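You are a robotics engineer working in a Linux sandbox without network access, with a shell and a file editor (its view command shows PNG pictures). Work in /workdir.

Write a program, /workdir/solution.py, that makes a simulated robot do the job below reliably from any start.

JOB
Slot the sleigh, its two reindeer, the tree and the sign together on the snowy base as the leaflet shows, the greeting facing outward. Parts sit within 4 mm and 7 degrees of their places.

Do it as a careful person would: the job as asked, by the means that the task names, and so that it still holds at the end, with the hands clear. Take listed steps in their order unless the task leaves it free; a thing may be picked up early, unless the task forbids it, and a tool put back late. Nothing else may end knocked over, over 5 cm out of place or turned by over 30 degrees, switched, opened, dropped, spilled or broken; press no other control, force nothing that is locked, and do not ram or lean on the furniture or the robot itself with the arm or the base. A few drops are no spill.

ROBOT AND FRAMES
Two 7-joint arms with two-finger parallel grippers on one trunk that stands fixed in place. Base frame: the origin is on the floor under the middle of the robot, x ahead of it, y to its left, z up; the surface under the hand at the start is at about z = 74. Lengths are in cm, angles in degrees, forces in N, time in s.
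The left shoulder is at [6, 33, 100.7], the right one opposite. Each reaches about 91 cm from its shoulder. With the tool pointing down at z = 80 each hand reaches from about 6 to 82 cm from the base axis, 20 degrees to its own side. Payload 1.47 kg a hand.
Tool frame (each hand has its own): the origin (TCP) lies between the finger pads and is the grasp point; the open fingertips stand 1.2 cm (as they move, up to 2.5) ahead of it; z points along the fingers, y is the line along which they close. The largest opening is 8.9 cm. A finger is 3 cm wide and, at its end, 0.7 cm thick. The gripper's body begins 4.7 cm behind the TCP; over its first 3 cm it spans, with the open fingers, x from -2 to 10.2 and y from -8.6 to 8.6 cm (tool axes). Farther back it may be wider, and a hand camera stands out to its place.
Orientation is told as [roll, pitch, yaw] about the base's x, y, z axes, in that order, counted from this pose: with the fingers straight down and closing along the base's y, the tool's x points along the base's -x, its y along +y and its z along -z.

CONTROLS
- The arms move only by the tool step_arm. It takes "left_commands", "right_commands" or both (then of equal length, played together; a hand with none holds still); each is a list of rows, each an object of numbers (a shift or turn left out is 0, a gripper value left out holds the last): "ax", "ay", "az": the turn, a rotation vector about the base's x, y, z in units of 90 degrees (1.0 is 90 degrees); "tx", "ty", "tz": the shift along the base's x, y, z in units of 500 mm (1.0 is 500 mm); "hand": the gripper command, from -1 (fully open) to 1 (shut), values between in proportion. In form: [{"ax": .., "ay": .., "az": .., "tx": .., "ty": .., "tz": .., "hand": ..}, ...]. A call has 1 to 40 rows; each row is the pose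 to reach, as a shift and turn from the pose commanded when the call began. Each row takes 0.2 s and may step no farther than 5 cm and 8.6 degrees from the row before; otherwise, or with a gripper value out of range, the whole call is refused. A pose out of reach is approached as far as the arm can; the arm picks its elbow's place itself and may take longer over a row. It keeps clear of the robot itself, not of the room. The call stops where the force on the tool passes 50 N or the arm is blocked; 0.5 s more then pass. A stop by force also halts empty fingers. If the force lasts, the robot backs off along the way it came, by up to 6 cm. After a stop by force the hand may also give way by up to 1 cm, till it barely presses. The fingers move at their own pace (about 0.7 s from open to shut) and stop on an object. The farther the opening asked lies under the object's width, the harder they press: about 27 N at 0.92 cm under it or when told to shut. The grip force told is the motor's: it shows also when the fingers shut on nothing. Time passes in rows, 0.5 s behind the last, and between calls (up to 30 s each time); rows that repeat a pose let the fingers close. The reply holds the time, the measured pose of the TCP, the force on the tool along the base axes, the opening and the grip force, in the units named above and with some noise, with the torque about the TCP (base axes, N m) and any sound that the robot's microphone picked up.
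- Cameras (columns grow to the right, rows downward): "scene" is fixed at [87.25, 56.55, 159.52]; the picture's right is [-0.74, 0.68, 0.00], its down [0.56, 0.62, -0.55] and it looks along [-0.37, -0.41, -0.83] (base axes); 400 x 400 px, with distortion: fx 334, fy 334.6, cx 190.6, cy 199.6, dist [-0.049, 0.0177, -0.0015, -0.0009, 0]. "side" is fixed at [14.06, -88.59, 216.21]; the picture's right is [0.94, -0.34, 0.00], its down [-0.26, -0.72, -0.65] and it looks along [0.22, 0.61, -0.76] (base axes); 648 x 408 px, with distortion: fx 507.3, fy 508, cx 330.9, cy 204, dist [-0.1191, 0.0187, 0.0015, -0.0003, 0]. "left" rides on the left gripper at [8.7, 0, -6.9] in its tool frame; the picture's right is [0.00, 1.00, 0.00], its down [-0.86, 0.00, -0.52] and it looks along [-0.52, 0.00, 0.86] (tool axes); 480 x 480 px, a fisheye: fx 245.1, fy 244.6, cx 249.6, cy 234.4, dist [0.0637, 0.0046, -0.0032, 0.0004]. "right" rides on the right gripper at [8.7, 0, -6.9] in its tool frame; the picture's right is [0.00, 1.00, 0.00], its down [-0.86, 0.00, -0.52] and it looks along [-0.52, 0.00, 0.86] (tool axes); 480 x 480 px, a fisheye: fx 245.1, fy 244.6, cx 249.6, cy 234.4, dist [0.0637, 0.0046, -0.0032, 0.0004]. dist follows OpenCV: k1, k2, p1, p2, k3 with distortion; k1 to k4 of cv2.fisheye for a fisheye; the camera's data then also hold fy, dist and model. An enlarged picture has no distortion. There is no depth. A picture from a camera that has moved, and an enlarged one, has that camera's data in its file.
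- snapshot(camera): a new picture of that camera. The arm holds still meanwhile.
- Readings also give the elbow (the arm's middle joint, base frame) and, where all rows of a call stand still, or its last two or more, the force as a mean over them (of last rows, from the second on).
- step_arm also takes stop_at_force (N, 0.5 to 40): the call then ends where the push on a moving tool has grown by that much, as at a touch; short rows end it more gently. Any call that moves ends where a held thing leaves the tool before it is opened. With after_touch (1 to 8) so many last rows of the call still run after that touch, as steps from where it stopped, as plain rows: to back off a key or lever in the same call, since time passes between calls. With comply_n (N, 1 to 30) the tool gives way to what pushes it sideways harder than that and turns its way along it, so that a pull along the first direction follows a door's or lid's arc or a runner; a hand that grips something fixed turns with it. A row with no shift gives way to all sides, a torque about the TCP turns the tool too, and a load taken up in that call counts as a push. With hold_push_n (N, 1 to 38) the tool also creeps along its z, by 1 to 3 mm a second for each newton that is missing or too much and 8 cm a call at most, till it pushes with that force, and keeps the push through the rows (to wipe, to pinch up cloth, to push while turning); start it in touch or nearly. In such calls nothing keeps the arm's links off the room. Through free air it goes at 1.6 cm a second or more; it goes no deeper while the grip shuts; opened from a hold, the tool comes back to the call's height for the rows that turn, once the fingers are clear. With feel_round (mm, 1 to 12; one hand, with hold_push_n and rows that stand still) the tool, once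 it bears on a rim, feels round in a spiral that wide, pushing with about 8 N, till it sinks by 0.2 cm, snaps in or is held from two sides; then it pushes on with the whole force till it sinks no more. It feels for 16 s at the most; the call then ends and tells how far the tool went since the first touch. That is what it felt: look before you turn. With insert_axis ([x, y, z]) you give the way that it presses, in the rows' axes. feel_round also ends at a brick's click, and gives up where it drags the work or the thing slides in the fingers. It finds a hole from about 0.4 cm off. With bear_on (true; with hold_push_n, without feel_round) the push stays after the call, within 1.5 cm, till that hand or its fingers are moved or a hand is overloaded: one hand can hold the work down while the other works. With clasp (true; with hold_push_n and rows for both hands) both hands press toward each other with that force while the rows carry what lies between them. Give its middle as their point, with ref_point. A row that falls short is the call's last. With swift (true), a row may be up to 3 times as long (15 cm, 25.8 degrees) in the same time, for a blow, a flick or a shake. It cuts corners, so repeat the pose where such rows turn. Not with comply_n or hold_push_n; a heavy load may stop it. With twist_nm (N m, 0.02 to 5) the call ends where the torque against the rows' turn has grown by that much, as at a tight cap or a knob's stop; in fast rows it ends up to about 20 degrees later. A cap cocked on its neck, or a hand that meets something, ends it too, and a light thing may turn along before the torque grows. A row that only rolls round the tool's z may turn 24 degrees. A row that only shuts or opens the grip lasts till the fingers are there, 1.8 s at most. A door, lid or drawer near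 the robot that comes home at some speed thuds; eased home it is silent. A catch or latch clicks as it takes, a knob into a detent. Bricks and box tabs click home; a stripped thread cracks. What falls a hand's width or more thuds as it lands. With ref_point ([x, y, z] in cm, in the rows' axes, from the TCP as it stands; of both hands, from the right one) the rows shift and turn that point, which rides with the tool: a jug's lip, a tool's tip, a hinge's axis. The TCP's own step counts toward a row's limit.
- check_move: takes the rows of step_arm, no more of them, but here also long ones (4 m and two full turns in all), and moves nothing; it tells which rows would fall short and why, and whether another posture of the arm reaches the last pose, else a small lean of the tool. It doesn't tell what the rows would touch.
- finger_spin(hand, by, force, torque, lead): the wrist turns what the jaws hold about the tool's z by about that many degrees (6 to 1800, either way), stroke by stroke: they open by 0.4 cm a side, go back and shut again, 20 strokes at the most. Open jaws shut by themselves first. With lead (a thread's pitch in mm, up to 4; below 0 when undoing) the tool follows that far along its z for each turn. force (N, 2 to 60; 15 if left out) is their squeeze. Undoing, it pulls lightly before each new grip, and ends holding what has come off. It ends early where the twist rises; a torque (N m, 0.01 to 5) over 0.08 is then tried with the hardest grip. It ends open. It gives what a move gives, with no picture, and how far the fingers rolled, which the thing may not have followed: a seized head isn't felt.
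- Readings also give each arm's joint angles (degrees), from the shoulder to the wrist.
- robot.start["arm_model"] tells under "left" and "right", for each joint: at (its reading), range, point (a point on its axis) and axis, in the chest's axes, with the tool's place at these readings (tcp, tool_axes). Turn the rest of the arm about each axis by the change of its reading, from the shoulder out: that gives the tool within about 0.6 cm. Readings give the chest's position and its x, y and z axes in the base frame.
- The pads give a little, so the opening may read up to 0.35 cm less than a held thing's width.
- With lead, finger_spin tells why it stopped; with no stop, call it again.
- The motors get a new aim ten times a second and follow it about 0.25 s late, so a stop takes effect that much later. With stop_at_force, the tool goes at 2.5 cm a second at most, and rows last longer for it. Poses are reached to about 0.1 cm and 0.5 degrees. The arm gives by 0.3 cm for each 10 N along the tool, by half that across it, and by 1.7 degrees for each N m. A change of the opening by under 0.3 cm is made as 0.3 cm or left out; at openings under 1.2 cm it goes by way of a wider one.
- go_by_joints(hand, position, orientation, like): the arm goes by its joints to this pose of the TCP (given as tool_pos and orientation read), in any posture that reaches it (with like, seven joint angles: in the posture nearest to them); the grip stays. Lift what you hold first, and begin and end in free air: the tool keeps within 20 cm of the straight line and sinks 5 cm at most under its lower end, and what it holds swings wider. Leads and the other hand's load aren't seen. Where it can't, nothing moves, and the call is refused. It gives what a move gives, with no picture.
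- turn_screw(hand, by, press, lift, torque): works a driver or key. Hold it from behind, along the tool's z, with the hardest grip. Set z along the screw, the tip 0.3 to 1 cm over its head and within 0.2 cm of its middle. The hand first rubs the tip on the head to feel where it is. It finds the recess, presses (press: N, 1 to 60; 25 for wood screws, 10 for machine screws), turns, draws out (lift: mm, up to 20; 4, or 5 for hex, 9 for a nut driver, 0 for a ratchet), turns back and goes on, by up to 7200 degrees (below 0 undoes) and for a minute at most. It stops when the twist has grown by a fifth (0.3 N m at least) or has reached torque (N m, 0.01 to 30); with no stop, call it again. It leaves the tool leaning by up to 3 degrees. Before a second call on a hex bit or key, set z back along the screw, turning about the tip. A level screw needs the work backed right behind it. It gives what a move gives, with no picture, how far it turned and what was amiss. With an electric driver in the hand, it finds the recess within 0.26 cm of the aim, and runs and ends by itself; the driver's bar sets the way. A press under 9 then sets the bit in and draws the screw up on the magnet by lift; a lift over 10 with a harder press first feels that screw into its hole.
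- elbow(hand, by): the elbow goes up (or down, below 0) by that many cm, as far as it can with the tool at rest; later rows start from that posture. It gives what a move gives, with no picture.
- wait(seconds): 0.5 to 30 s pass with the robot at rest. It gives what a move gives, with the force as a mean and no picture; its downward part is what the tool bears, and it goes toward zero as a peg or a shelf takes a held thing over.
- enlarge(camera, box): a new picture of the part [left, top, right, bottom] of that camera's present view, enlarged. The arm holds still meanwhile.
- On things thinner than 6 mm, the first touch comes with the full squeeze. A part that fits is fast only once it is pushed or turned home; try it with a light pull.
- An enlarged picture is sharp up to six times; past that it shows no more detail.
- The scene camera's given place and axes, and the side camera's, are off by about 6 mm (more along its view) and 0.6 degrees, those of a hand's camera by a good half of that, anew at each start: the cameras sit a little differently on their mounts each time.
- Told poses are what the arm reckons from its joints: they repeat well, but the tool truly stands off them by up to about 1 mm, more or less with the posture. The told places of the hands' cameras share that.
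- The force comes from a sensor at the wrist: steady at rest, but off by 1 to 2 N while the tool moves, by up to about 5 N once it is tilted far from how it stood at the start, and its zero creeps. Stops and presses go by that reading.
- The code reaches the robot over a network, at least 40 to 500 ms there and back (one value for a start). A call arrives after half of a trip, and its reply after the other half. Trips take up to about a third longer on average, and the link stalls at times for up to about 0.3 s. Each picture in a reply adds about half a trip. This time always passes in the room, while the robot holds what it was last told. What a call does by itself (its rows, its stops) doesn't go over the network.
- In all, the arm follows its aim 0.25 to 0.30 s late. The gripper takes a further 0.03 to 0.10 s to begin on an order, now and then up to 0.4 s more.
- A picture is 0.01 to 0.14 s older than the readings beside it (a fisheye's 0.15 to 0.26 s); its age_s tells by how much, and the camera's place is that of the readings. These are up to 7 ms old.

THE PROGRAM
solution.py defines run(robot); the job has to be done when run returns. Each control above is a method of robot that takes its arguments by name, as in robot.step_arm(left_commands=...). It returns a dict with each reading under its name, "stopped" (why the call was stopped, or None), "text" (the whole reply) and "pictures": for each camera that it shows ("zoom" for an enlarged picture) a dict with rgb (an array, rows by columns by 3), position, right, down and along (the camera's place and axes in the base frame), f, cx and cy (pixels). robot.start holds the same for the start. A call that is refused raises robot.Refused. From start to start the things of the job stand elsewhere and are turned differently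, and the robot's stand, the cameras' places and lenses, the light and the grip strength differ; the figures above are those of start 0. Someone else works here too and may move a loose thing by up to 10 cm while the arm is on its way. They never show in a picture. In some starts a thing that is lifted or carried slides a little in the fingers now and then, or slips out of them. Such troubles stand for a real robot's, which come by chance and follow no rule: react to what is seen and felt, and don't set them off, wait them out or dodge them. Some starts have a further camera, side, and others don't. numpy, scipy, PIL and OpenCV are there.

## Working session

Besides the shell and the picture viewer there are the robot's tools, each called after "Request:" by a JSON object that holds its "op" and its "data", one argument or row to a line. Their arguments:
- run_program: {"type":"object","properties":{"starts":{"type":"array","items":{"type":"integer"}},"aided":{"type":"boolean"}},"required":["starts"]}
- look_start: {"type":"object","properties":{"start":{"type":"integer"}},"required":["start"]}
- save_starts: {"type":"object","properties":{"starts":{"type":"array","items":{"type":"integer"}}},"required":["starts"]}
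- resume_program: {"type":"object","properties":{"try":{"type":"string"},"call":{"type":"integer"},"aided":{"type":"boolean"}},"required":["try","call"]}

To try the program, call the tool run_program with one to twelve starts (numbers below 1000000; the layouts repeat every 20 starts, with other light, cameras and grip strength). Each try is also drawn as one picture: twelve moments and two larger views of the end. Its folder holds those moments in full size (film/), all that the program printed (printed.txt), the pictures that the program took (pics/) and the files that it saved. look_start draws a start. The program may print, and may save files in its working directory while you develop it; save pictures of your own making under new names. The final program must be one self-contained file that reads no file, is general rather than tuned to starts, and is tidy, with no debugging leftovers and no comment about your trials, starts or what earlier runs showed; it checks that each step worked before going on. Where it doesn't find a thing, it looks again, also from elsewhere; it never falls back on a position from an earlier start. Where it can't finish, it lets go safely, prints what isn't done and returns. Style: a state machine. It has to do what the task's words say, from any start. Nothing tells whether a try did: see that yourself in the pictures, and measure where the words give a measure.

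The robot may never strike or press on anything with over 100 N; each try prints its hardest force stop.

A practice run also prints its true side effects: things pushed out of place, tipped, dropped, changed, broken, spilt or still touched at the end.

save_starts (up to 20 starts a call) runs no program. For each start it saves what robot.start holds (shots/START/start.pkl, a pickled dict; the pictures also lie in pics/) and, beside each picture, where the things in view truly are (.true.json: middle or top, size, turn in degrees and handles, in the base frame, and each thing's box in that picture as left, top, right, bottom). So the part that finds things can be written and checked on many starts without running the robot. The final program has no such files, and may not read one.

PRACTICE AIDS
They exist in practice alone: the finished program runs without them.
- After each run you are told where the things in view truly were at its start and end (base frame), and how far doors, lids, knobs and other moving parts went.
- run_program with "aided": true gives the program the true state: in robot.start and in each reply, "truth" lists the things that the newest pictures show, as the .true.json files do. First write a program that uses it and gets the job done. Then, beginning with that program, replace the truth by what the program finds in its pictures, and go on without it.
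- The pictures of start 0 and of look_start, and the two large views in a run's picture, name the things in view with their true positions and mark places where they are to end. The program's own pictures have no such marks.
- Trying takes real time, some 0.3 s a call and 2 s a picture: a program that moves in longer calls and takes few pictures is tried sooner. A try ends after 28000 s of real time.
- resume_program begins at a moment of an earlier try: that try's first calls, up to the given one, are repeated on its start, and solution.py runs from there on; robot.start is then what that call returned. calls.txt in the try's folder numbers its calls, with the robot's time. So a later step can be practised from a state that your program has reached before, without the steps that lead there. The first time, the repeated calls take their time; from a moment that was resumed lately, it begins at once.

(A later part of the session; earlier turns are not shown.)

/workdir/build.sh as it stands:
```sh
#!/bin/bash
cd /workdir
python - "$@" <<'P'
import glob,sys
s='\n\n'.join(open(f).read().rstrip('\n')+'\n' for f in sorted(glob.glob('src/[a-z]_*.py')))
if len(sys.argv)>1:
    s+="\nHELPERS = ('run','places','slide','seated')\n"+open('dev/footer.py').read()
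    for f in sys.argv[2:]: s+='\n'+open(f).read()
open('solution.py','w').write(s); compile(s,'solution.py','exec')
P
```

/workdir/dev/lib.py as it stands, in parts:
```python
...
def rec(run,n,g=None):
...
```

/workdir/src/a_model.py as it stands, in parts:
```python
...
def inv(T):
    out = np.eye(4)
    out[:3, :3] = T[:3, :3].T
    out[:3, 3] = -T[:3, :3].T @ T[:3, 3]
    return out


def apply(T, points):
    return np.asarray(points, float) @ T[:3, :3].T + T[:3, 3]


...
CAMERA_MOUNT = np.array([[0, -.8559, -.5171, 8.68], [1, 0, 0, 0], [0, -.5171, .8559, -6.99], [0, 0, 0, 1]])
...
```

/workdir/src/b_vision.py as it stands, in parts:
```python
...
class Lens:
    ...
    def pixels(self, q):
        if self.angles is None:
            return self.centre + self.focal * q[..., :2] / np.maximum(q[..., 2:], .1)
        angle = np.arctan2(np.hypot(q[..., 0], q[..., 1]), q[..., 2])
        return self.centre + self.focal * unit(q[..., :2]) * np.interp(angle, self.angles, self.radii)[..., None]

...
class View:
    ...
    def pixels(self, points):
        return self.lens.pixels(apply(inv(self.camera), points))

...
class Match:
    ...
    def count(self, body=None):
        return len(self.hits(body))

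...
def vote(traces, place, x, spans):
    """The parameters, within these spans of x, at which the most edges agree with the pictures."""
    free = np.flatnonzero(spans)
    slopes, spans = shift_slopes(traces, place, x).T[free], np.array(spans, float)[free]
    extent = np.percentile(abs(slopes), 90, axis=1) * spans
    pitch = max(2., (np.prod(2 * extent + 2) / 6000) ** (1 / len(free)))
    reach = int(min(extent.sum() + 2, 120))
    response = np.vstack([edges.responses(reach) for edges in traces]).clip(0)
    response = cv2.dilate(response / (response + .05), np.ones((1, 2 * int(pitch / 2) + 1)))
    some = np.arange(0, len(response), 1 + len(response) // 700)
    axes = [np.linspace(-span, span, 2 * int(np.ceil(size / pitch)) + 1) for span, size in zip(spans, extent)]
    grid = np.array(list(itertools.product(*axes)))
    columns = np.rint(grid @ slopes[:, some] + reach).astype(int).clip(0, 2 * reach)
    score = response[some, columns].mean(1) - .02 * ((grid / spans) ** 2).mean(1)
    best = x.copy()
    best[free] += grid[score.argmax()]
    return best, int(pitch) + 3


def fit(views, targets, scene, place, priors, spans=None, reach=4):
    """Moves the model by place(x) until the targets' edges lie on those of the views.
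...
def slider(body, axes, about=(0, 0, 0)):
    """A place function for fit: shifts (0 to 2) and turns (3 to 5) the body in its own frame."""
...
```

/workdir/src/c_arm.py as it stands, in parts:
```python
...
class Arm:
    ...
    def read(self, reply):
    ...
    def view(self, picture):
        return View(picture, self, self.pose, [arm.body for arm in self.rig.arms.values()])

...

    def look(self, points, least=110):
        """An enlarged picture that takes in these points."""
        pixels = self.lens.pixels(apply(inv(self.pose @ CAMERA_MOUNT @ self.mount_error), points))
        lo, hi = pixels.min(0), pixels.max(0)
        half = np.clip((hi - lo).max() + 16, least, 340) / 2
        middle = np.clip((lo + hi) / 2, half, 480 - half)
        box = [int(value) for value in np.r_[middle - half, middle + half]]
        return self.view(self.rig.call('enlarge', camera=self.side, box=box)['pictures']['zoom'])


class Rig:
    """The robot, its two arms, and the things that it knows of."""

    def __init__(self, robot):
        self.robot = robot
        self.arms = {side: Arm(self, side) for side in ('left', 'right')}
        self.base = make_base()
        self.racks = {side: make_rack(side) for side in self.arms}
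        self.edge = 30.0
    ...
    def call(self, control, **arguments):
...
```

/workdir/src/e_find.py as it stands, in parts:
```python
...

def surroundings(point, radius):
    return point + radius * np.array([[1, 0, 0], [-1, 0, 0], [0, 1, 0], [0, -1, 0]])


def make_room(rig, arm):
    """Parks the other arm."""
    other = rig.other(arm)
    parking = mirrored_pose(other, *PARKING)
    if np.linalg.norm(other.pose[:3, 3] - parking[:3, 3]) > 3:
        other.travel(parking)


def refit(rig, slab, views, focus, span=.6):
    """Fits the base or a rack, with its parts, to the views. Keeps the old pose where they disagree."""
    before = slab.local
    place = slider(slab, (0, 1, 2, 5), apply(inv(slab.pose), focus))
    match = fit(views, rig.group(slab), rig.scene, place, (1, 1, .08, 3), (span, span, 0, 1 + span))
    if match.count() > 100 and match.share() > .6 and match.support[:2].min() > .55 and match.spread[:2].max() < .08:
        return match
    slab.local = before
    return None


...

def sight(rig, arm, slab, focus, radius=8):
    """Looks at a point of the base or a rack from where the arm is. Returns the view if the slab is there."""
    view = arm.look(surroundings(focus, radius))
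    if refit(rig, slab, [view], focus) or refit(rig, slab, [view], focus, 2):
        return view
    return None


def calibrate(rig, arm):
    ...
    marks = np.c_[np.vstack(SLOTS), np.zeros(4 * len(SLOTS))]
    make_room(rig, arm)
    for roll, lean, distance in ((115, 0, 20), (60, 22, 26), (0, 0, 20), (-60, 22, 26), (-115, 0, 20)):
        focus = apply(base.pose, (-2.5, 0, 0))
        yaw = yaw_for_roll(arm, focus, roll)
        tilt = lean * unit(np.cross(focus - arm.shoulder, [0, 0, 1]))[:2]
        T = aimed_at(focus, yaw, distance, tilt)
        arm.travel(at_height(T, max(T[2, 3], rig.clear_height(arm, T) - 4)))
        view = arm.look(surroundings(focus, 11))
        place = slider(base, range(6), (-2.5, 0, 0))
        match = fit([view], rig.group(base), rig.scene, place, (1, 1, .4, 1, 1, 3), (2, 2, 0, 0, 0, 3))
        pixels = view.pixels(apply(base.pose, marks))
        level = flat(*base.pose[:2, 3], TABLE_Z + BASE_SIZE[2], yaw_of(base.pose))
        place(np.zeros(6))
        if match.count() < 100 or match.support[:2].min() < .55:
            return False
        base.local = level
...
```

View /workdir/tmp/s.png

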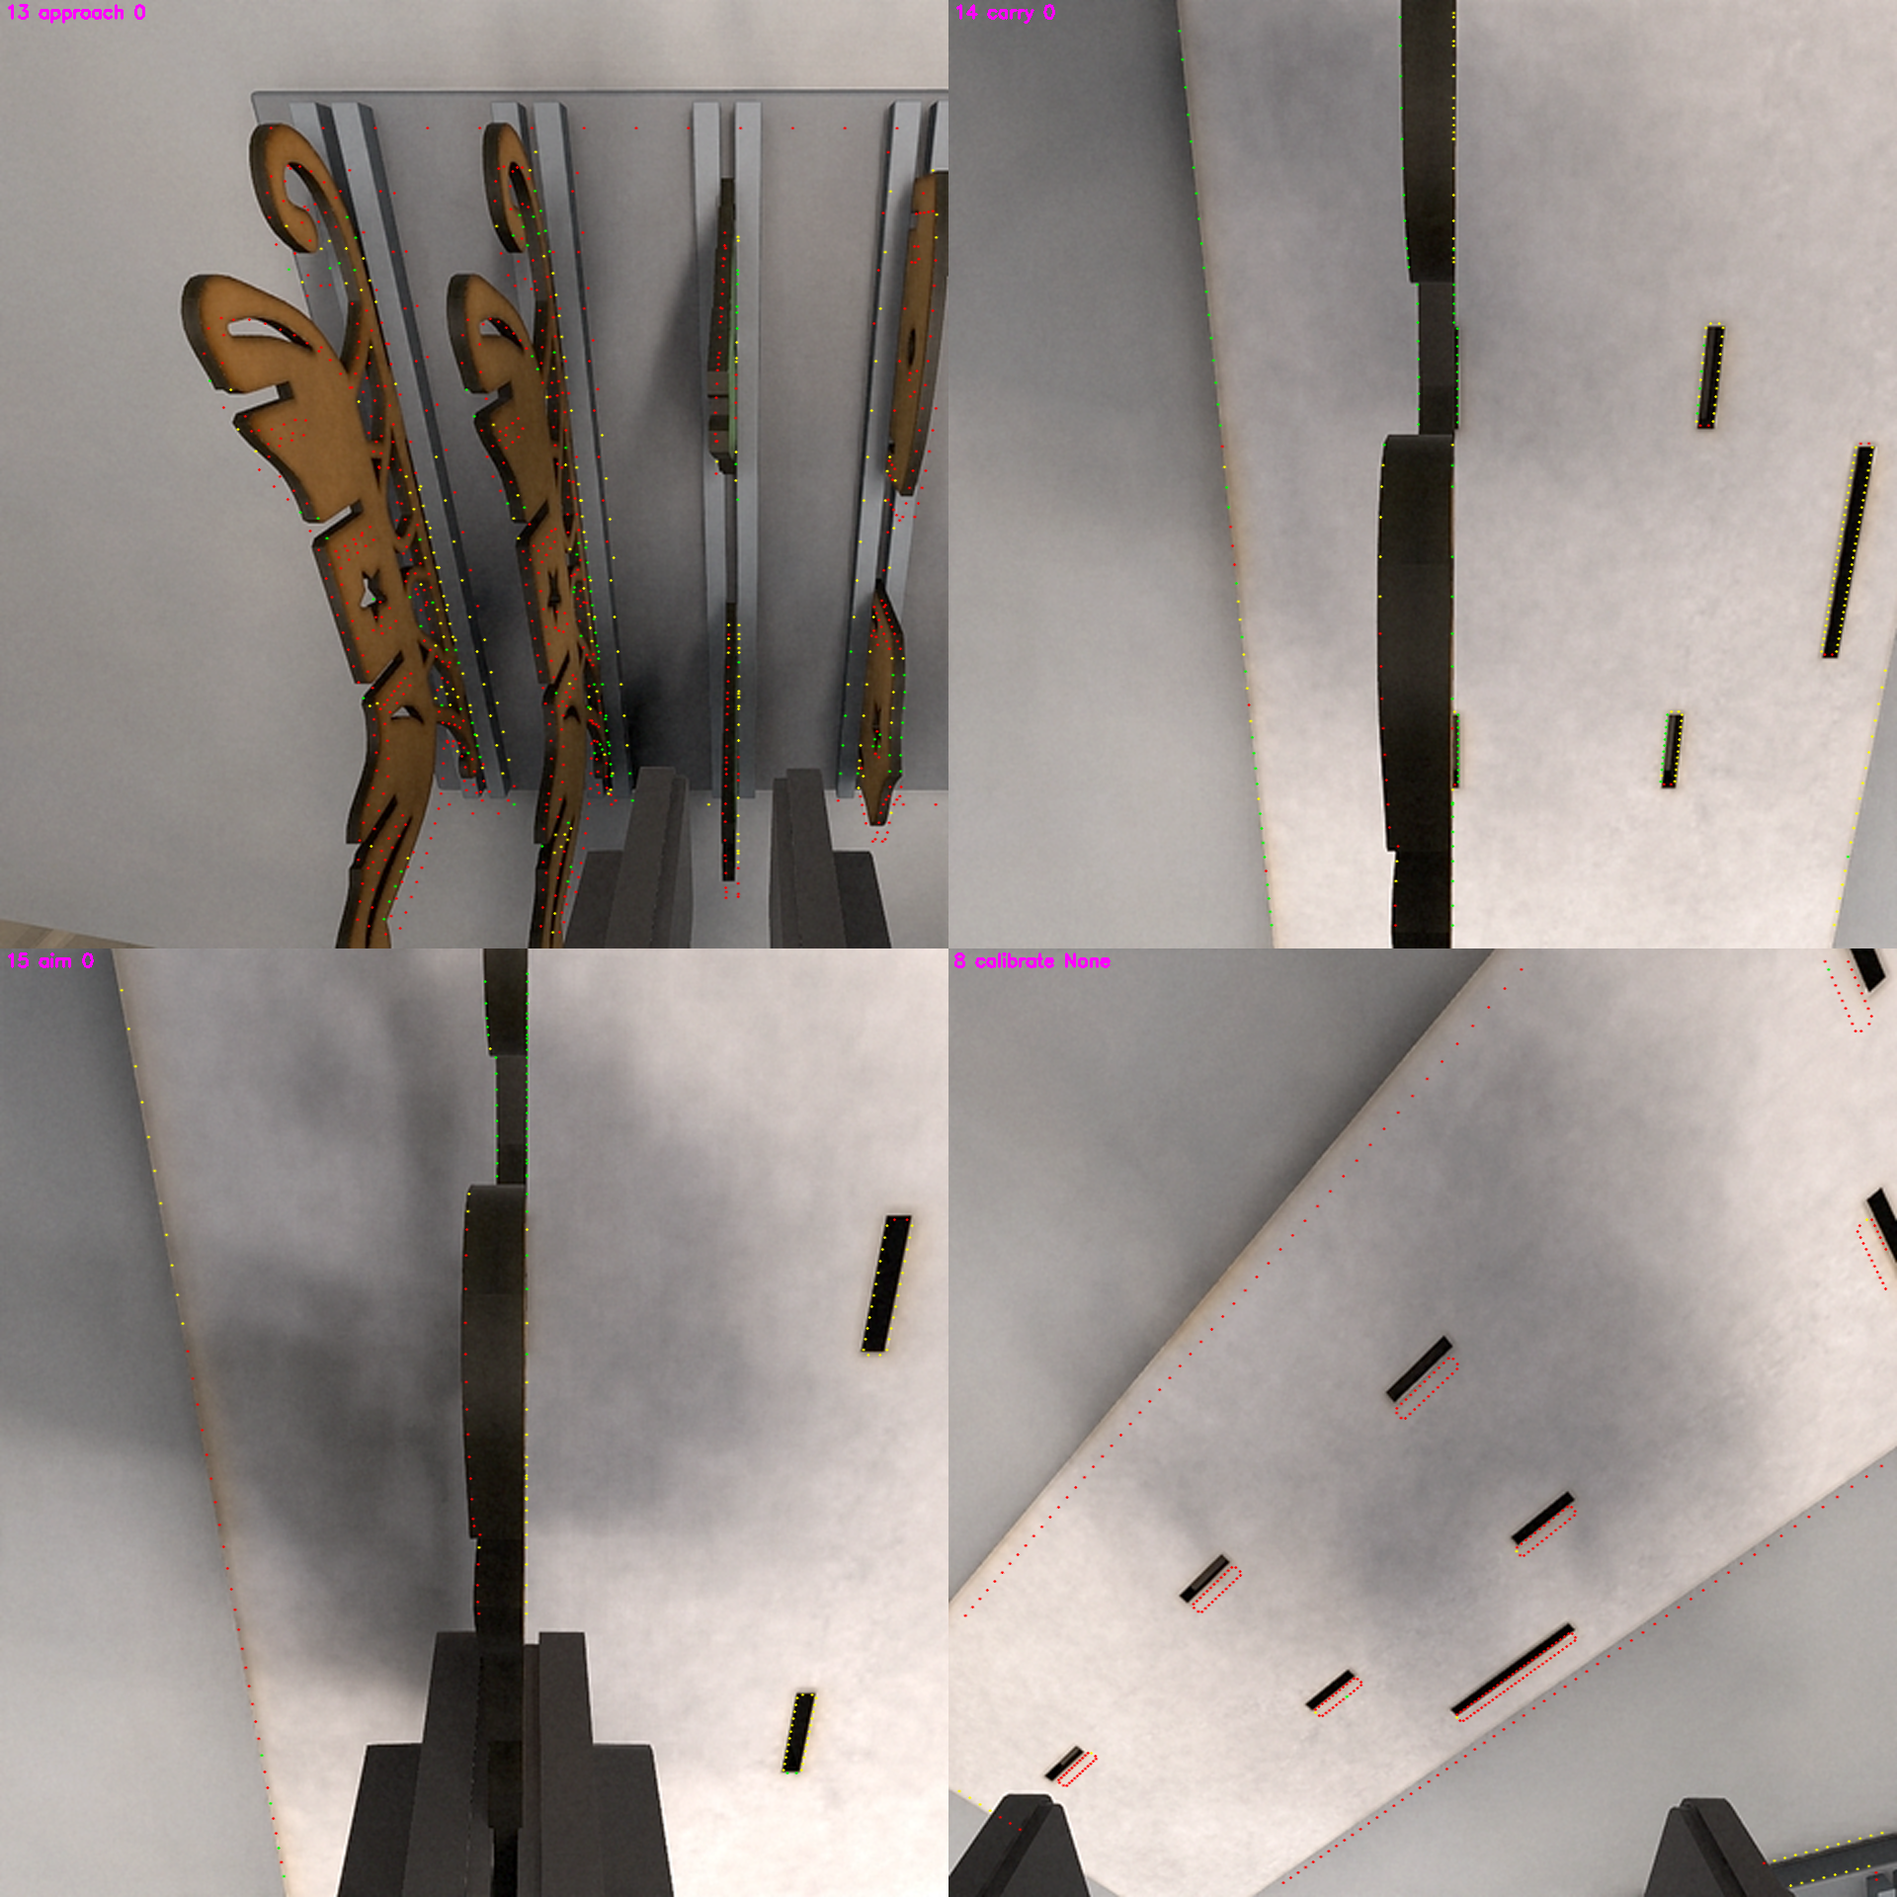

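```bash
cd /workdir; python - <<'E'
p='src/c_arm.py'; s=open(p).read()
a=s.index('    def look(self'); b=s.index('class Rig')
s=s[:a]+'''    def look(self, point, size=290):
        """An enlarged picture of so many of the fisheye's pixels round this point."""
        pixel = self.lens.pixels(apply(inv(self.pose @ CAMERA_MOUNT @ self.mount_error), point))
        middle = np.clip(pixel, size / 2, 480 - size / 2)
        box = [int(value) for value in np.r_[middle - size / 2, middle + size / 2]]
        return self.view(self.rig.call('enlarge', camera=self.side, box=box)['pictures']['zoom'])


'''+s[b:]
open(p,'w').write(s)
p='src/b_vision.py'; s=open(p).read()
s=s.replace('''    some = np.arange(0, len(response), 1 + len(response) // 700)
''','''    weights = (slopes ** 2 / ((slopes ** 2).sum(1, keepdims=True) + 1e-9)).sum(0)
    some = np.searchsorted(np.cumsum(weights), (np.arange(600) + .5) / 600 * weights.sum())
''')
open(p,'w').write(s)
p='src/e_find.py'; s=open(p).read()
a=s.index('def surroundings'); b=s.index('def make_room')
s=s[:a]+s[b:]
s=s.replace('def sight(rig, arm, slab, focus, radius=8):','def sight(rig, arm, slab, focus):').replace('arm.look(surroundings(focus, radius))','arm.look(focus)').replace('arm.look(surroundings(focus, 11))','arm.look(focus)')
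s=s.replace('match.count() > 100 and','match.count() > 60 and')
open(p,'w').write(s)
import re
p='src/f_job.py'; s=open(p).read()
s=re.sub(r'(sight\(.*\)), (7|9|11)\)',r'\1)',s)
open(p,'w').write(s)
E
grep -n "sight(" src/*; ./build.sh dev
cat > dev/t8.py <<'E'
from lib import *
for n in (10,14,18):
    g,v=rec('009_start0',n); m=fit([v],[g.base],g.scene,slider(g.base,range(6),(-2.5,0,0)),(1, 1, .4, 1, 1, 3), (2, 2, 0, 0, 0, 3)); print(m.x,m.support)
E
PYTHONDONTWRITEBYTECODE=1 python dev/t8.py
```

```text
src/e_find.py:70:def sight(rig, arm, slab, focus):
src/f_job.py:90:        if not sight(rig, arm, slab, apply(slab.pose, press[:3, 3] * [1, 1, 0])):
src/f_job.py:103:        if not sight(rig, arm, slab, apply(slab.pose, press[:3, 3] * [1, 1, 0])):
src/f_job.py:127:        view = sight(rig, arm, part.rack, apply(part.pose, part.middle))
src/f_job.py:162:        if not sight(rig, arm, rig.base, apply(rig.base.pose, self.goal[:3, 3])):
src/f_job.py:172:        view = sight(rig, arm, rig.base, apply(rig.base.pose, self.goal[:3, 3]))
src/f_job.py:207:        view = sight(rig, arm, rig.base, apply(part.pose, part.middle))
[ 1.954  0.432  0.158 -0.147  0.12   0.258] [0.081 0.485 0.556 0.857 0.288 0.493]
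[ 2.013  0.382  0.14  -0.115  0.199  0.236] [0.081 0.476 0.545 0.855 0.277 0.493]
[ 1.917  0.417  0.155 -0.208  0.257  0.219] [0.051 0.487 0.541 0.861 0.282 0.491]
```

Request:
{"op": "run_program", "data": {
  "starts": [0,1,5,10]
}}

```text
start 0: the program ran to its end; ended at 112 s after 44 calls; force stops 0; side effects: none; picture: runs/010_start0/film.png
truly, at the start (base frame, cm): snowy base middle [53.9, 12.2, 74.8], turned -1.0 degrees; sleigh wall middle [62.7, 43.4, 80.5], turned -96.0 degrees; seat bearer middle [45.7, 50.3, 76.5], turned -96.0 degrees; sleigh wall middle [67.1, 43.0, 80.5], turned -96.0 degrees; seat bearer middle [44.7, 40.4, 76.5], turned -96.0 degrees; sleigh backrest middle [54.4, 49.5, 78.1], turned -96.0 degrees; sleigh dashboard middle [53.4, 39.5, 77.3], turned -96.0 degrees; sleigh seat middle [41.2, -14.6, 76.3], turned -104.0 degrees; short tree half middle [58.8, 49.0, 79.6], turned -96.0 degrees; tall tree half middle [57.8, 39.1, 80.3], turned -96.0 degrees; tree star middle [48.9, 38.2, 77.2], turned -96.0 degrees; greeting sign middle [50.0, 48.9, 76.8], turned -96.0 degrees; reindeer body middle [57.5, -15.0, 77.9], turned -104.0 degrees; reindeer leg piece middle [49.7, -9.6, 78.2], turned -104.0 degrees; reindeer leg piece middle [48.0, -16.4, 78.2], turned -104.0 degrees; antler piece middle [53.0, -14.5, 77.6], turned -104.0 degrees
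truly, at the end (base frame, cm): snowy base middle [45.6, 7.1, 74.8], turned -5.0 degrees; sleigh wall middle [62.7, 43.4, 80.5], turned -96.0 degrees; seat bearer middle [45.7, 50.3, 76.5], turned -96.0 degrees; sleigh wall middle [67.1, 43.0, 80.5], turned -96.0 degrees; seat bearer middle [44.7, 40.4, 76.5], turned -96.0 degrees; sleigh backrest middle [54.4, 49.5, 78.1], turned -96.0 degrees; sleigh dashboard middle [53.4, 39.5, 77.3], turned -96.0 degrees; sleigh seat middle [41.2, -14.6, 76.3], turned -104.0 degrees; short tree half middle [58.8, 49.0, 79.6], turned -96.0 degrees; tall tree half middle [57.8, 39.1, 80.3], turned -96.0 degrees; tree star middle [48.9, 38.2, 77.2], turned -96.0 degrees; greeting sign middle [50.0, 48.9, 76.8], turned -96.0 degrees; reindeer body middle [57.5, -15.0, 77.9], turned -104.0 degrees; reindeer leg piece middle [49.7, -9.6, 78.2], turned -104.0 degrees; reindeer leg piece middle [48.0, -16.4, 78.2], turned -104.0 degrees; antler piece middle [53.0, -14.5, 77.6], turned -104.0 degrees
Trouble: stopped in row 3 (left hand): the held thing left the tool; the commanded pose is now the measured one
Not done: wall, wall, bearer, bearer, seat, backrest, dashboard, leg, leg, leg, leg, body, body, antlers, antlers, short tree, tall tree, star, sign

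start 1: the program ran to its end; ended at 932 s after 369 calls; force stops 0; side effects: none; picture: runs/010_start1/film.png
truly, at the start (base frame, cm): snowy base middle [51.8, -11.7, 74.8], turned 22.0 degrees; sleigh wall middle [56.8, 23.0, 80.5], turned -73.0 degrees; seat bearer middle [38.5, 22.8, 76.5], turned -73.0 degrees; sleigh wall middle [61.0, 24.3, 80.5], turned -73.0 degrees; seat bearer middle [41.4, 13.2, 76.5], turned -73.0 degrees; sleigh backrest middle [46.9, 25.4, 78.1], turned -73.0 degrees; sleigh dashboard middle [49.9, 15.8, 77.3], turned -73.0 degrees; sleigh seat middle [55.5, -40.9, 76.3], turned -89.0 degrees; short tree half middle [51.1, 26.7, 79.6], turned -73.0 degrees; tall tree half middle [54.1, 17.1, 80.3], turned -73.0 degrees; tree star middle [46.2, 12.8, 77.2], turned -73.0 degrees; greeting sign middle [43.0, 23.1, 76.8], turned -73.0 degrees; reindeer body middle [71.3, -37.0, 77.9], turned -89.0 degrees; reindeer leg piece middle [62.5, -33.8, 78.2], turned -89.0 degrees; reindeer leg piece middle [62.6, -40.8, 78.2], turned -89.0 degrees; antler piece middle [67.0, -37.7, 77.6], turned -89.0 degrees
truly, at the end (base frame, cm): snowy base middle [51.5, -11.4, 74.8], turned 21.0 degrees; sleigh wall middle [48.7, -9.9, 79.9], turned 21.0 degrees; seat bearer middle [47.3, -13.1, 78.9], turned -69.0 degrees; sleigh wall middle [50.5, -14.5, 79.9], turned 21.0 degrees; seat bearer middle [51.1, -11.6, 78.9], turned -69.0 degrees; sleigh backrest middle [44.5, -14.1, 82.1], turned -69.0 degrees; sleigh dashboard middle [53.7, -10.6, 80.6], turned -69.0 degrees; sleigh seat middle [49.2, -12.3, 79.8], turned 21.0 degrees; short tree half middle [36.8, -15.7, 79.0], turned -159.0 degrees; tall tree half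 middle [36.8, -15.7, 80.6], turned -69.0 degrees; tree star middle [36.8, -15.7, 85.3], turned -159.0 degrees; greeting sign middle [51.5, -17.5, 76.2], turned 21.0 degrees; reindeer body middle [64.9, -9.4, 81.1], turned 22.0 degrees; reindeer leg piece middle [62.5, -10.3, 77.6], turned -69.0 degrees; reindeer leg piece middle [65.5, -9.1, 77.6], turned -68.0 degrees; antler piece middle [67.1, -8.5, 84.3], turned -69.0 degrees

start 5: the program ran to its end; ended at 788 s after 384 calls; force stops 0; side effects: none; picture: runs/010_start5/film.png
truly, at the start (base frame, cm): snowy base middle [52.0, -4.3, 74.8], turned 72.0 degrees; sleigh wall middle [69.8, 28.8, 80.5], turned -101.0 degrees; seat bearer middle [53.5, 37.3, 76.5], turned -101.0 degrees; sleigh wall middle [74.1, 28.0, 80.5], turned -101.0 degrees; seat bearer middle [51.6, 27.4, 76.5], turned -101.0 degrees; sleigh backrest middle [62.1, 35.6, 78.1], turned -101.0 degrees; sleigh dashboard middle [60.2, 25.8, 77.3], turned -101.0 degrees; sleigh seat middle [52.2, -40.0, 76.3], turned -81.0 degrees; short tree half middle [66.4, 34.8, 79.6], turned -101.0 degrees; tall tree half middle [64.6, 25.0, 80.3], turned -101.0 degrees; tree star middle [55.6, 24.8, 77.2], turned -101.0 degrees; greeting sign middle [57.6, 35.4, 76.8], turned -101.0 degrees; reindeer body middle [67.4, -34.0, 77.9], turned -81.0 degrees; reindeer leg piece middle [58.2, -32.0, 78.2], turned -81.0 degrees; reindeer leg piece middle [59.3, -38.9, 78.2], turned -81.0 degrees; antler piece middle [63.2, -35.3, 77.6], turned -81.0 degrees
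truly, at the end (base frame, cm): snowy base middle [52.0, -4.3, 74.8], turned 72.0 degrees; sleigh wall middle [49.0, -5.4, 79.9], turned 72.0 degrees; seat bearer middle [50.6, -8.5, 78.9], turned 162.0 degrees; sleigh wall middle [53.7, -7.0, 79.9], turned 72.0 degrees; seat bearer middle [51.8, -4.7, 78.9], turned 162.0 degrees; sleigh backrest middle [49.7, -11.3, 82.1], turned 162.0 degrees; sleigh dashboard middle [52.7, -2.0, 80.6], turned 162.0 degrees; sleigh seat middle [51.2, -6.5, 79.8], turned -108.0 degrees; short tree half middle [45.9, -18.3, 79.0], turned -108.0 degrees; tall tree half middle [46.0, -18.4, 80.6], turned 162.0 degrees; tree star middle [46.0, -18.4, 85.3], turned -108.0 degrees; greeting sign middle [56.7, -8.2, 76.2], turned 72.0 degrees; reindeer body middle [59.0, 7.6, 81.1], turned 72.0 degrees; reindeer leg piece middle [58.1, 5.0, 77.6], turned -18.0 degrees; reindeer leg piece middle [59.2, 8.1, 77.6], turned -18.0 degrees; antler piece middle [59.8, 10.0, 84.2], turned -18.0 degrees

start 10: the program ran to its end; ended at 179 s after 70 calls; force stops 0; side effects: none; picture: runs/010_start10/film.png
truly, at the start (base frame, cm): snowy base middle [52.1, 11.0, 74.8], turned -147.0 degrees; sleigh wall middle [66.9, 41.6, 80.5], turned -111.0 degrees; seat bearer middle [52.5, 52.9, 76.5], turned -111.0 degrees; sleigh wall middle [71.0, 40.0, 80.5], turned -111.0 degrees; seat bearer middle [48.8, 43.6, 76.5], turned -111.0 degrees; sleigh backrest middle [60.6, 49.6, 78.1], turned -111.0 degrees; sleigh dashboard middle [57.0, 40.3, 77.3], turned -111.0 degrees; sleigh seat middle [53.2, -25.6, 76.3], turned -86.0 degrees; short tree half middle [64.7, 48.0, 79.6], turned -111.0 degrees; tall tree half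 middle [61.1, 38.7, 80.3], turned -111.0 degrees; tree star middle [52.2, 40.3, 77.2], turned -111.0 degrees; greeting sign middle [56.2, 50.3, 76.8], turned -111.0 degrees; reindeer body middle [68.8, -20.9, 77.9], turned -86.0 degrees; reindeer leg piece middle [59.8, -18.1, 78.2], turned -86.0 degrees; reindeer leg piece middle [60.3, -25.1, 78.2], turned -86.0 degrees; antler piece middle [64.5, -21.8, 77.6], turned -86.0 degrees
truly, at the end (base frame, cm): snowy base middle [52.1, 11.0, 74.8], turned -147.0 degrees; sleigh wall middle [55.1, 10.0, 79.9], turned -147.0 degrees; seat bearer middle [52.3, 52.6, 76.5], turned -111.0 degrees; sleigh wall middle [52.4, 14.2, 79.9], turned -147.0 degrees; seat bearer middle [48.8, 43.5, 76.5], turned -111.0 degrees; sleigh backrest middle [60.6, 49.6, 78.1], turned -111.0 degrees; sleigh dashboard middle [57.0, 40.3, 77.3], turned -111.0 degrees; sleigh seat middle [53.2, -25.6, 76.3], turned -86.0 degrees; short tree half middle [64.7, 48.1, 79.6], turned -111.0 degrees; tall tree half middle [61.1, 38.7, 80.3], turned -111.0 degrees; tree star middle [52.2, 40.3, 77.2], turned -111.0 degrees; greeting sign middle [56.1, 50.3, 76.8], turned -111.0 degrees; reindeer body middle [68.8, -20.9, 77.9], turned -86.0 degrees; reindeer leg piece middle [59.8, -18.1, 78.2], turned -86.0 degrees; reindeer leg piece middle [60.3, -25.1, 78.2], turned -86.0 degrees; antler piece middle [64.5, -21.8, 77.6], turned -86.0 degrees
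Trouble: the bearer slipped out
Not done: bearer, bearer, seat, backrest, dashboard, leg, leg, leg, leg, body, body, antlers, antlers, short tree, tall tree, star, sign
```

```bash
cd /workdir; grep -v "fit \[[12]\]" runs/010_start0/log.txt | cut -c1-250 | tail -32; echo; tail -32 runs/010_start10/log.txt | cut -c1-250
```

```text
  74.9    fit [12] base 1 x [0.71 0.29 0.2  0.32 0.05 0.11] sp [0.02 0.   0.01 0.12 0.06 0.03] share 0.97 510 sup [0.82 1.   0.92 0.97 0.87 1.  ] 0.1s
  74.9    fit [8, 9, 10, 11, 12] base 1 x [-0.02  0.02 -0.01  0.01 -0.04  0.16  0.03 -0.    0.   -0.12] sp [0.01 0.01 0.01 0.02 0.03 0.06 0.   0.   0.   0.06] share 0.99 2615 sup [0.98 1.   1.   1.   0.99 0.99 0.97 1.   1.   0.99] 0.1s
  74.9 mounts [array([-0.29, -0.39, -0.04,  0.27, -0.75,  0.22]), array([-0.22,  0.18,  0.46, -0.06, -0.19, -0.13])]
  74.9 slabs [array([54.  , 12.07, 75.61, -1.56]), array([ 56.91,  43.82,  75.3 , -95.71]), array([  49.77,  -17.23,   75.3 , -103.66])] 20.5
  74.9 CHOOSE None
  74.9 DRAW_BASE ('wall', 0)
  77.6    left 3  [51.89 13.45 90.26] j7 -79 w 8.88 F [-0.1 -0.1 -0.2]  
  80.8    left 13  [53.94 11.98 85.76] j7 -34 w 8.88 F [-0.2  0.2  0.2]  
  80.8    fit [13] base 1 x [0.01 0.02 0.03 0.02] sp [0.01 0.01 0.01 0.03] share 1.00 419 sup [1. 1. 1. 1.] 0.0s
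  84.5    left 4 {'stop_at_force': 10} [54.02 12.15 78.36] j7 -31 w 8.88 F [-0.1  0.3  0. ]  
  86.5    left 9 {'stop_at_force': 4} [54.03 12.13 76.91] j7 -30 w 8.88 F [-0.5  0.3  1. ]  ['stopped in row 7 (left hand): the force on the tool changed by as much as was asked; the commanded pose now li']
  91.9    left 24 {'hold_push_n': 22} [43.02  6.16 76.77] j7 -13 w 9.0 F [ 7.3  8.1 25.4]  
  93.5    left 5  [41.95  6.1  85.57] j7 -20 w 8.88 F [0.  0.1 0.1]  
  93.5    fit [14] base 1 x [-0.18 -0.09 -0.02  0.58] sp [0.03 0.02 0.04 0.12] share 0.19 445 sup [0.23 0.15 0.24 0.17] 0.0s
  93.5    fit [14] base 1 x [-0.42  1.2  -0.02 -4.05] sp [0.02 0.01 0.02 0.04] share 0.48 464 sup [0.36 0.55 0.53 0.65] 0.1s
  95.8    left 7  [41.99  6.15 96.93] j7 -24 w 8.88 F [ 0.   0.2 -0.2]  
  95.8    fit [15] base 1 x [ 0.02  0.04 -1.03] sp [0.01 0.01 0.05] share 1.00 640 sup [1. 1. 1.] 0.0s
  95.8    fit [15] base 1 x [-0.02 -0.   -1.05] sp [0.02 0.01 0.07] share 0.45 640 sup [0.33 0.53 0.57] 0.0s
  95.8    fit [15] base 1 x [ 0.09  0.1  -1.05] sp [0.02 0.01 0.07] share 0.45 640 sup [0.32 0.52 0.57] 0.0s
  95.8    fit [15] base 1 x [ 0.01  0.07 -1.  ] sp [0.04 0.01 0.09] share 0.33 640 sup [0.1  0.49 0.4 ] 0.0s
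  95.8 slabs [array([45.77,  7.04, 75.6 , -5.26]), array([ 56.91,  43.82,  75.3 , -95.71]), array([  49.77,  -17.23,   75.3 , -103.66])] 20.5
  95.8 CHOOSE ('wall', 0)
  95.8 DRAW_BASE ('wall', 0)
 102.3    left 20  [45.8   7.07 85.75] j7 49 w 8.88 F [0.  0.2 0.2]  
 102.3    fit [16] base 1 x [-0.07  0.05  0.   -0.09] sp [0.01 0.   0.01 0.03] share 1.00 436 sup [1.   1.   1.   0.99] 0.0s
 106.0    left 4 {'stop_at_force': 10} [45.65  7.02 78.31] j7 56 w 8.88 F [-0.1  0.1  0.2]  
 108.0    left 9 {'stop_at_force': 4} [45.79  7.04 76.9 ] j7 58 w 8.88 F [-0.3  0.4  0.6]  ['stopped in row 7 (left hand): the force on the tool changed by as much as was asked; the commanded pose now li']
 110.8    left 11 {'hold_push_n': 22} [43.75  6.87 76.61] j7 61 w 9.16 F [ 9.3  1.8 19.9]  
 112.0    left 5  [42.82  7.07 80.09] j7 56 w 8.88 F [0.1 0.4 0. ]  ['stopped in row 3 (left hand): the held thing left the tool; the commanded pose is now the measured one']
 112.0 TROUBLE stopped in row 3 (left hand): the held thing left the tool; the commanded pose is now the measured one
 112.0 slabs [array([43.69,  6.92, 75.6 , -4.76]), array([ 56.91,  43.82,  75.3 , -95.71]), array([  49.77,  -17.23,   75.3 , -103.66])] 20.5
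 112.0 GIVE_UP ('wall', 0)

 142.7    left 21 {'stop_at_force': 5} [71.25 40.63 80.88] j7 42 w 1.3 F [-0.7 -0.1  0.5]  
 144.3    left 1  [71.3  40.59 80.91] j7 42 w 0.29 F [ 0.  -0.2  0.6]  
 146.2    left 5  [71.27 40.61 82.38] j7 42 w 0.29 F [-0.9 -0.3  0.1]  
 146.2 CARRY ('wall', 1)
 150.7    left 18  [52.91 14.51 92.87] j7 43 w 0.29 F [-0.7 -0.1  0.2]  
 150.7    fit [18] base 2 x [-0.03  0.01 -0.01 -0.  ] sp [0.01 0.   0.01 0.03] share 0.93 1243 sup [0.96 0.92 0.94 0.91] 0.1s
 150.7 AIM ('wall', 1)
 153.9    left 9  [53.02 14.54 82.29] j7 35 w 0.29 F [-0.3 -0.4  0.2] err [-0.3  0.2 19.4] [ 0.1 -0.  -0. ] 
 153.9    fit [19] base 2 x [ 0.01 -0.01  0.01  0.03] sp [0.01 0.   0.01 0.03] share 0.93 1003 sup [0.83 0.92 0.85 0.93] 0.1s
 153.9    fit [19] wall 1 x [-0.01  0.06  0.22] sp [0.01 0.04 0.04] share 0.97 99 sup [0.95 0.96 0.95] 0.1s
 153.9 INSERT ('wall', 1)
 155.7    left 1  [52.97 14.57 81.5 ] j7 34 w 0.29 F [-0.2 -0.6  0.2] err [-0.1 -0.3 11.5] [ 0.2 -0.   0.1] 
 158.4    left 9 {'stop_at_force': 7} [53.02 14.51 80.27] j7 34 w 0.29 F [-1.4  0.9  4.9] err [-0.3  0.1 -0.8] [-0.2  0.1  0. ] 
 158.4 RELEASE ('wall', 1)
 160.1    left 1  [53.   14.51 80.27] j7 34 w 1.3 F [-0.4  0.   0.8]  
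 163.1    left 11  [49.15 20.32 89.76] j7 47 w 1.3 F [-0.5 -0.3  0.1]  
 163.1    fit [20] base 3 x [-0.03 -0.05 -0.    0.01] sp [0.01 0.01 0.01 0.03] share 0.97 1202 sup [0.98 0.96 0.97 0.98] 0.1s
 163.1    fit [20] wall 1 x [ 0.01  0.02 -0.03  0.17 -0.06  0.02] sp [0.02 0.01 0.03 0.08 0.1  0.06] share 0.95 952 sup [0.99 0.94 0.96 0.97 0.99 0.96] 0.1s
 163.1 CHOOSE ('wall', 1)
 163.1 APPROACH ('bearer', 2)
 167.6    left 12  [48.26 54.41 89.89] j7 27 w 1.3 F [-0.9 -0.5  0.4]  
 167.6    fit [21] left rack 9 x [-0.07 -0.03  0.09  0.22] sp [0.01 0.01 0.01 0.04] share 0.95 840 sup [0.9  0.97 0.94 0.94] 0.1s
 167.6    fit [21] bearer 1 x [-0.01 -0.  ] sp [0.03 0.01] share 0.96 135 sup [0.99 0.97] 0.0s
 167.6 GRIP ('bearer', 2)
 170.7    left 8  [52.43 52.82 81.18] j7 21 w 1.3 F [-0.8 -0.2  0.5]  
 172.9    left 7 {'stop_at_force': 5} [52.41 52.83 78.99] j7 19 w 1.3 F [-0.8  0.   0.3]  
 174.2    left 1  [52.41 52.83 78.99] j7 19 w 0.32 F [-0.6  0.1  0.5]  
 176.1    left 5  [52.43 52.81 80.53] j7 20 w 0.29 F [-0.5  0.   0.4]  
 176.1 CARRY ('bearer', 2)
 178.5    left 29  [52.61 50.07 90.96] j7 25 w 0.0 F [-0.8  0.3  0.2]  ['heard: thud', 'stopped in row 9 (left hand): the held thing left the tool; the commanded pose is now the measured one']
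 178.5 TROUBLE the bearer slipped out
 178.5 GIVE_UP ('bearer', 2)
```

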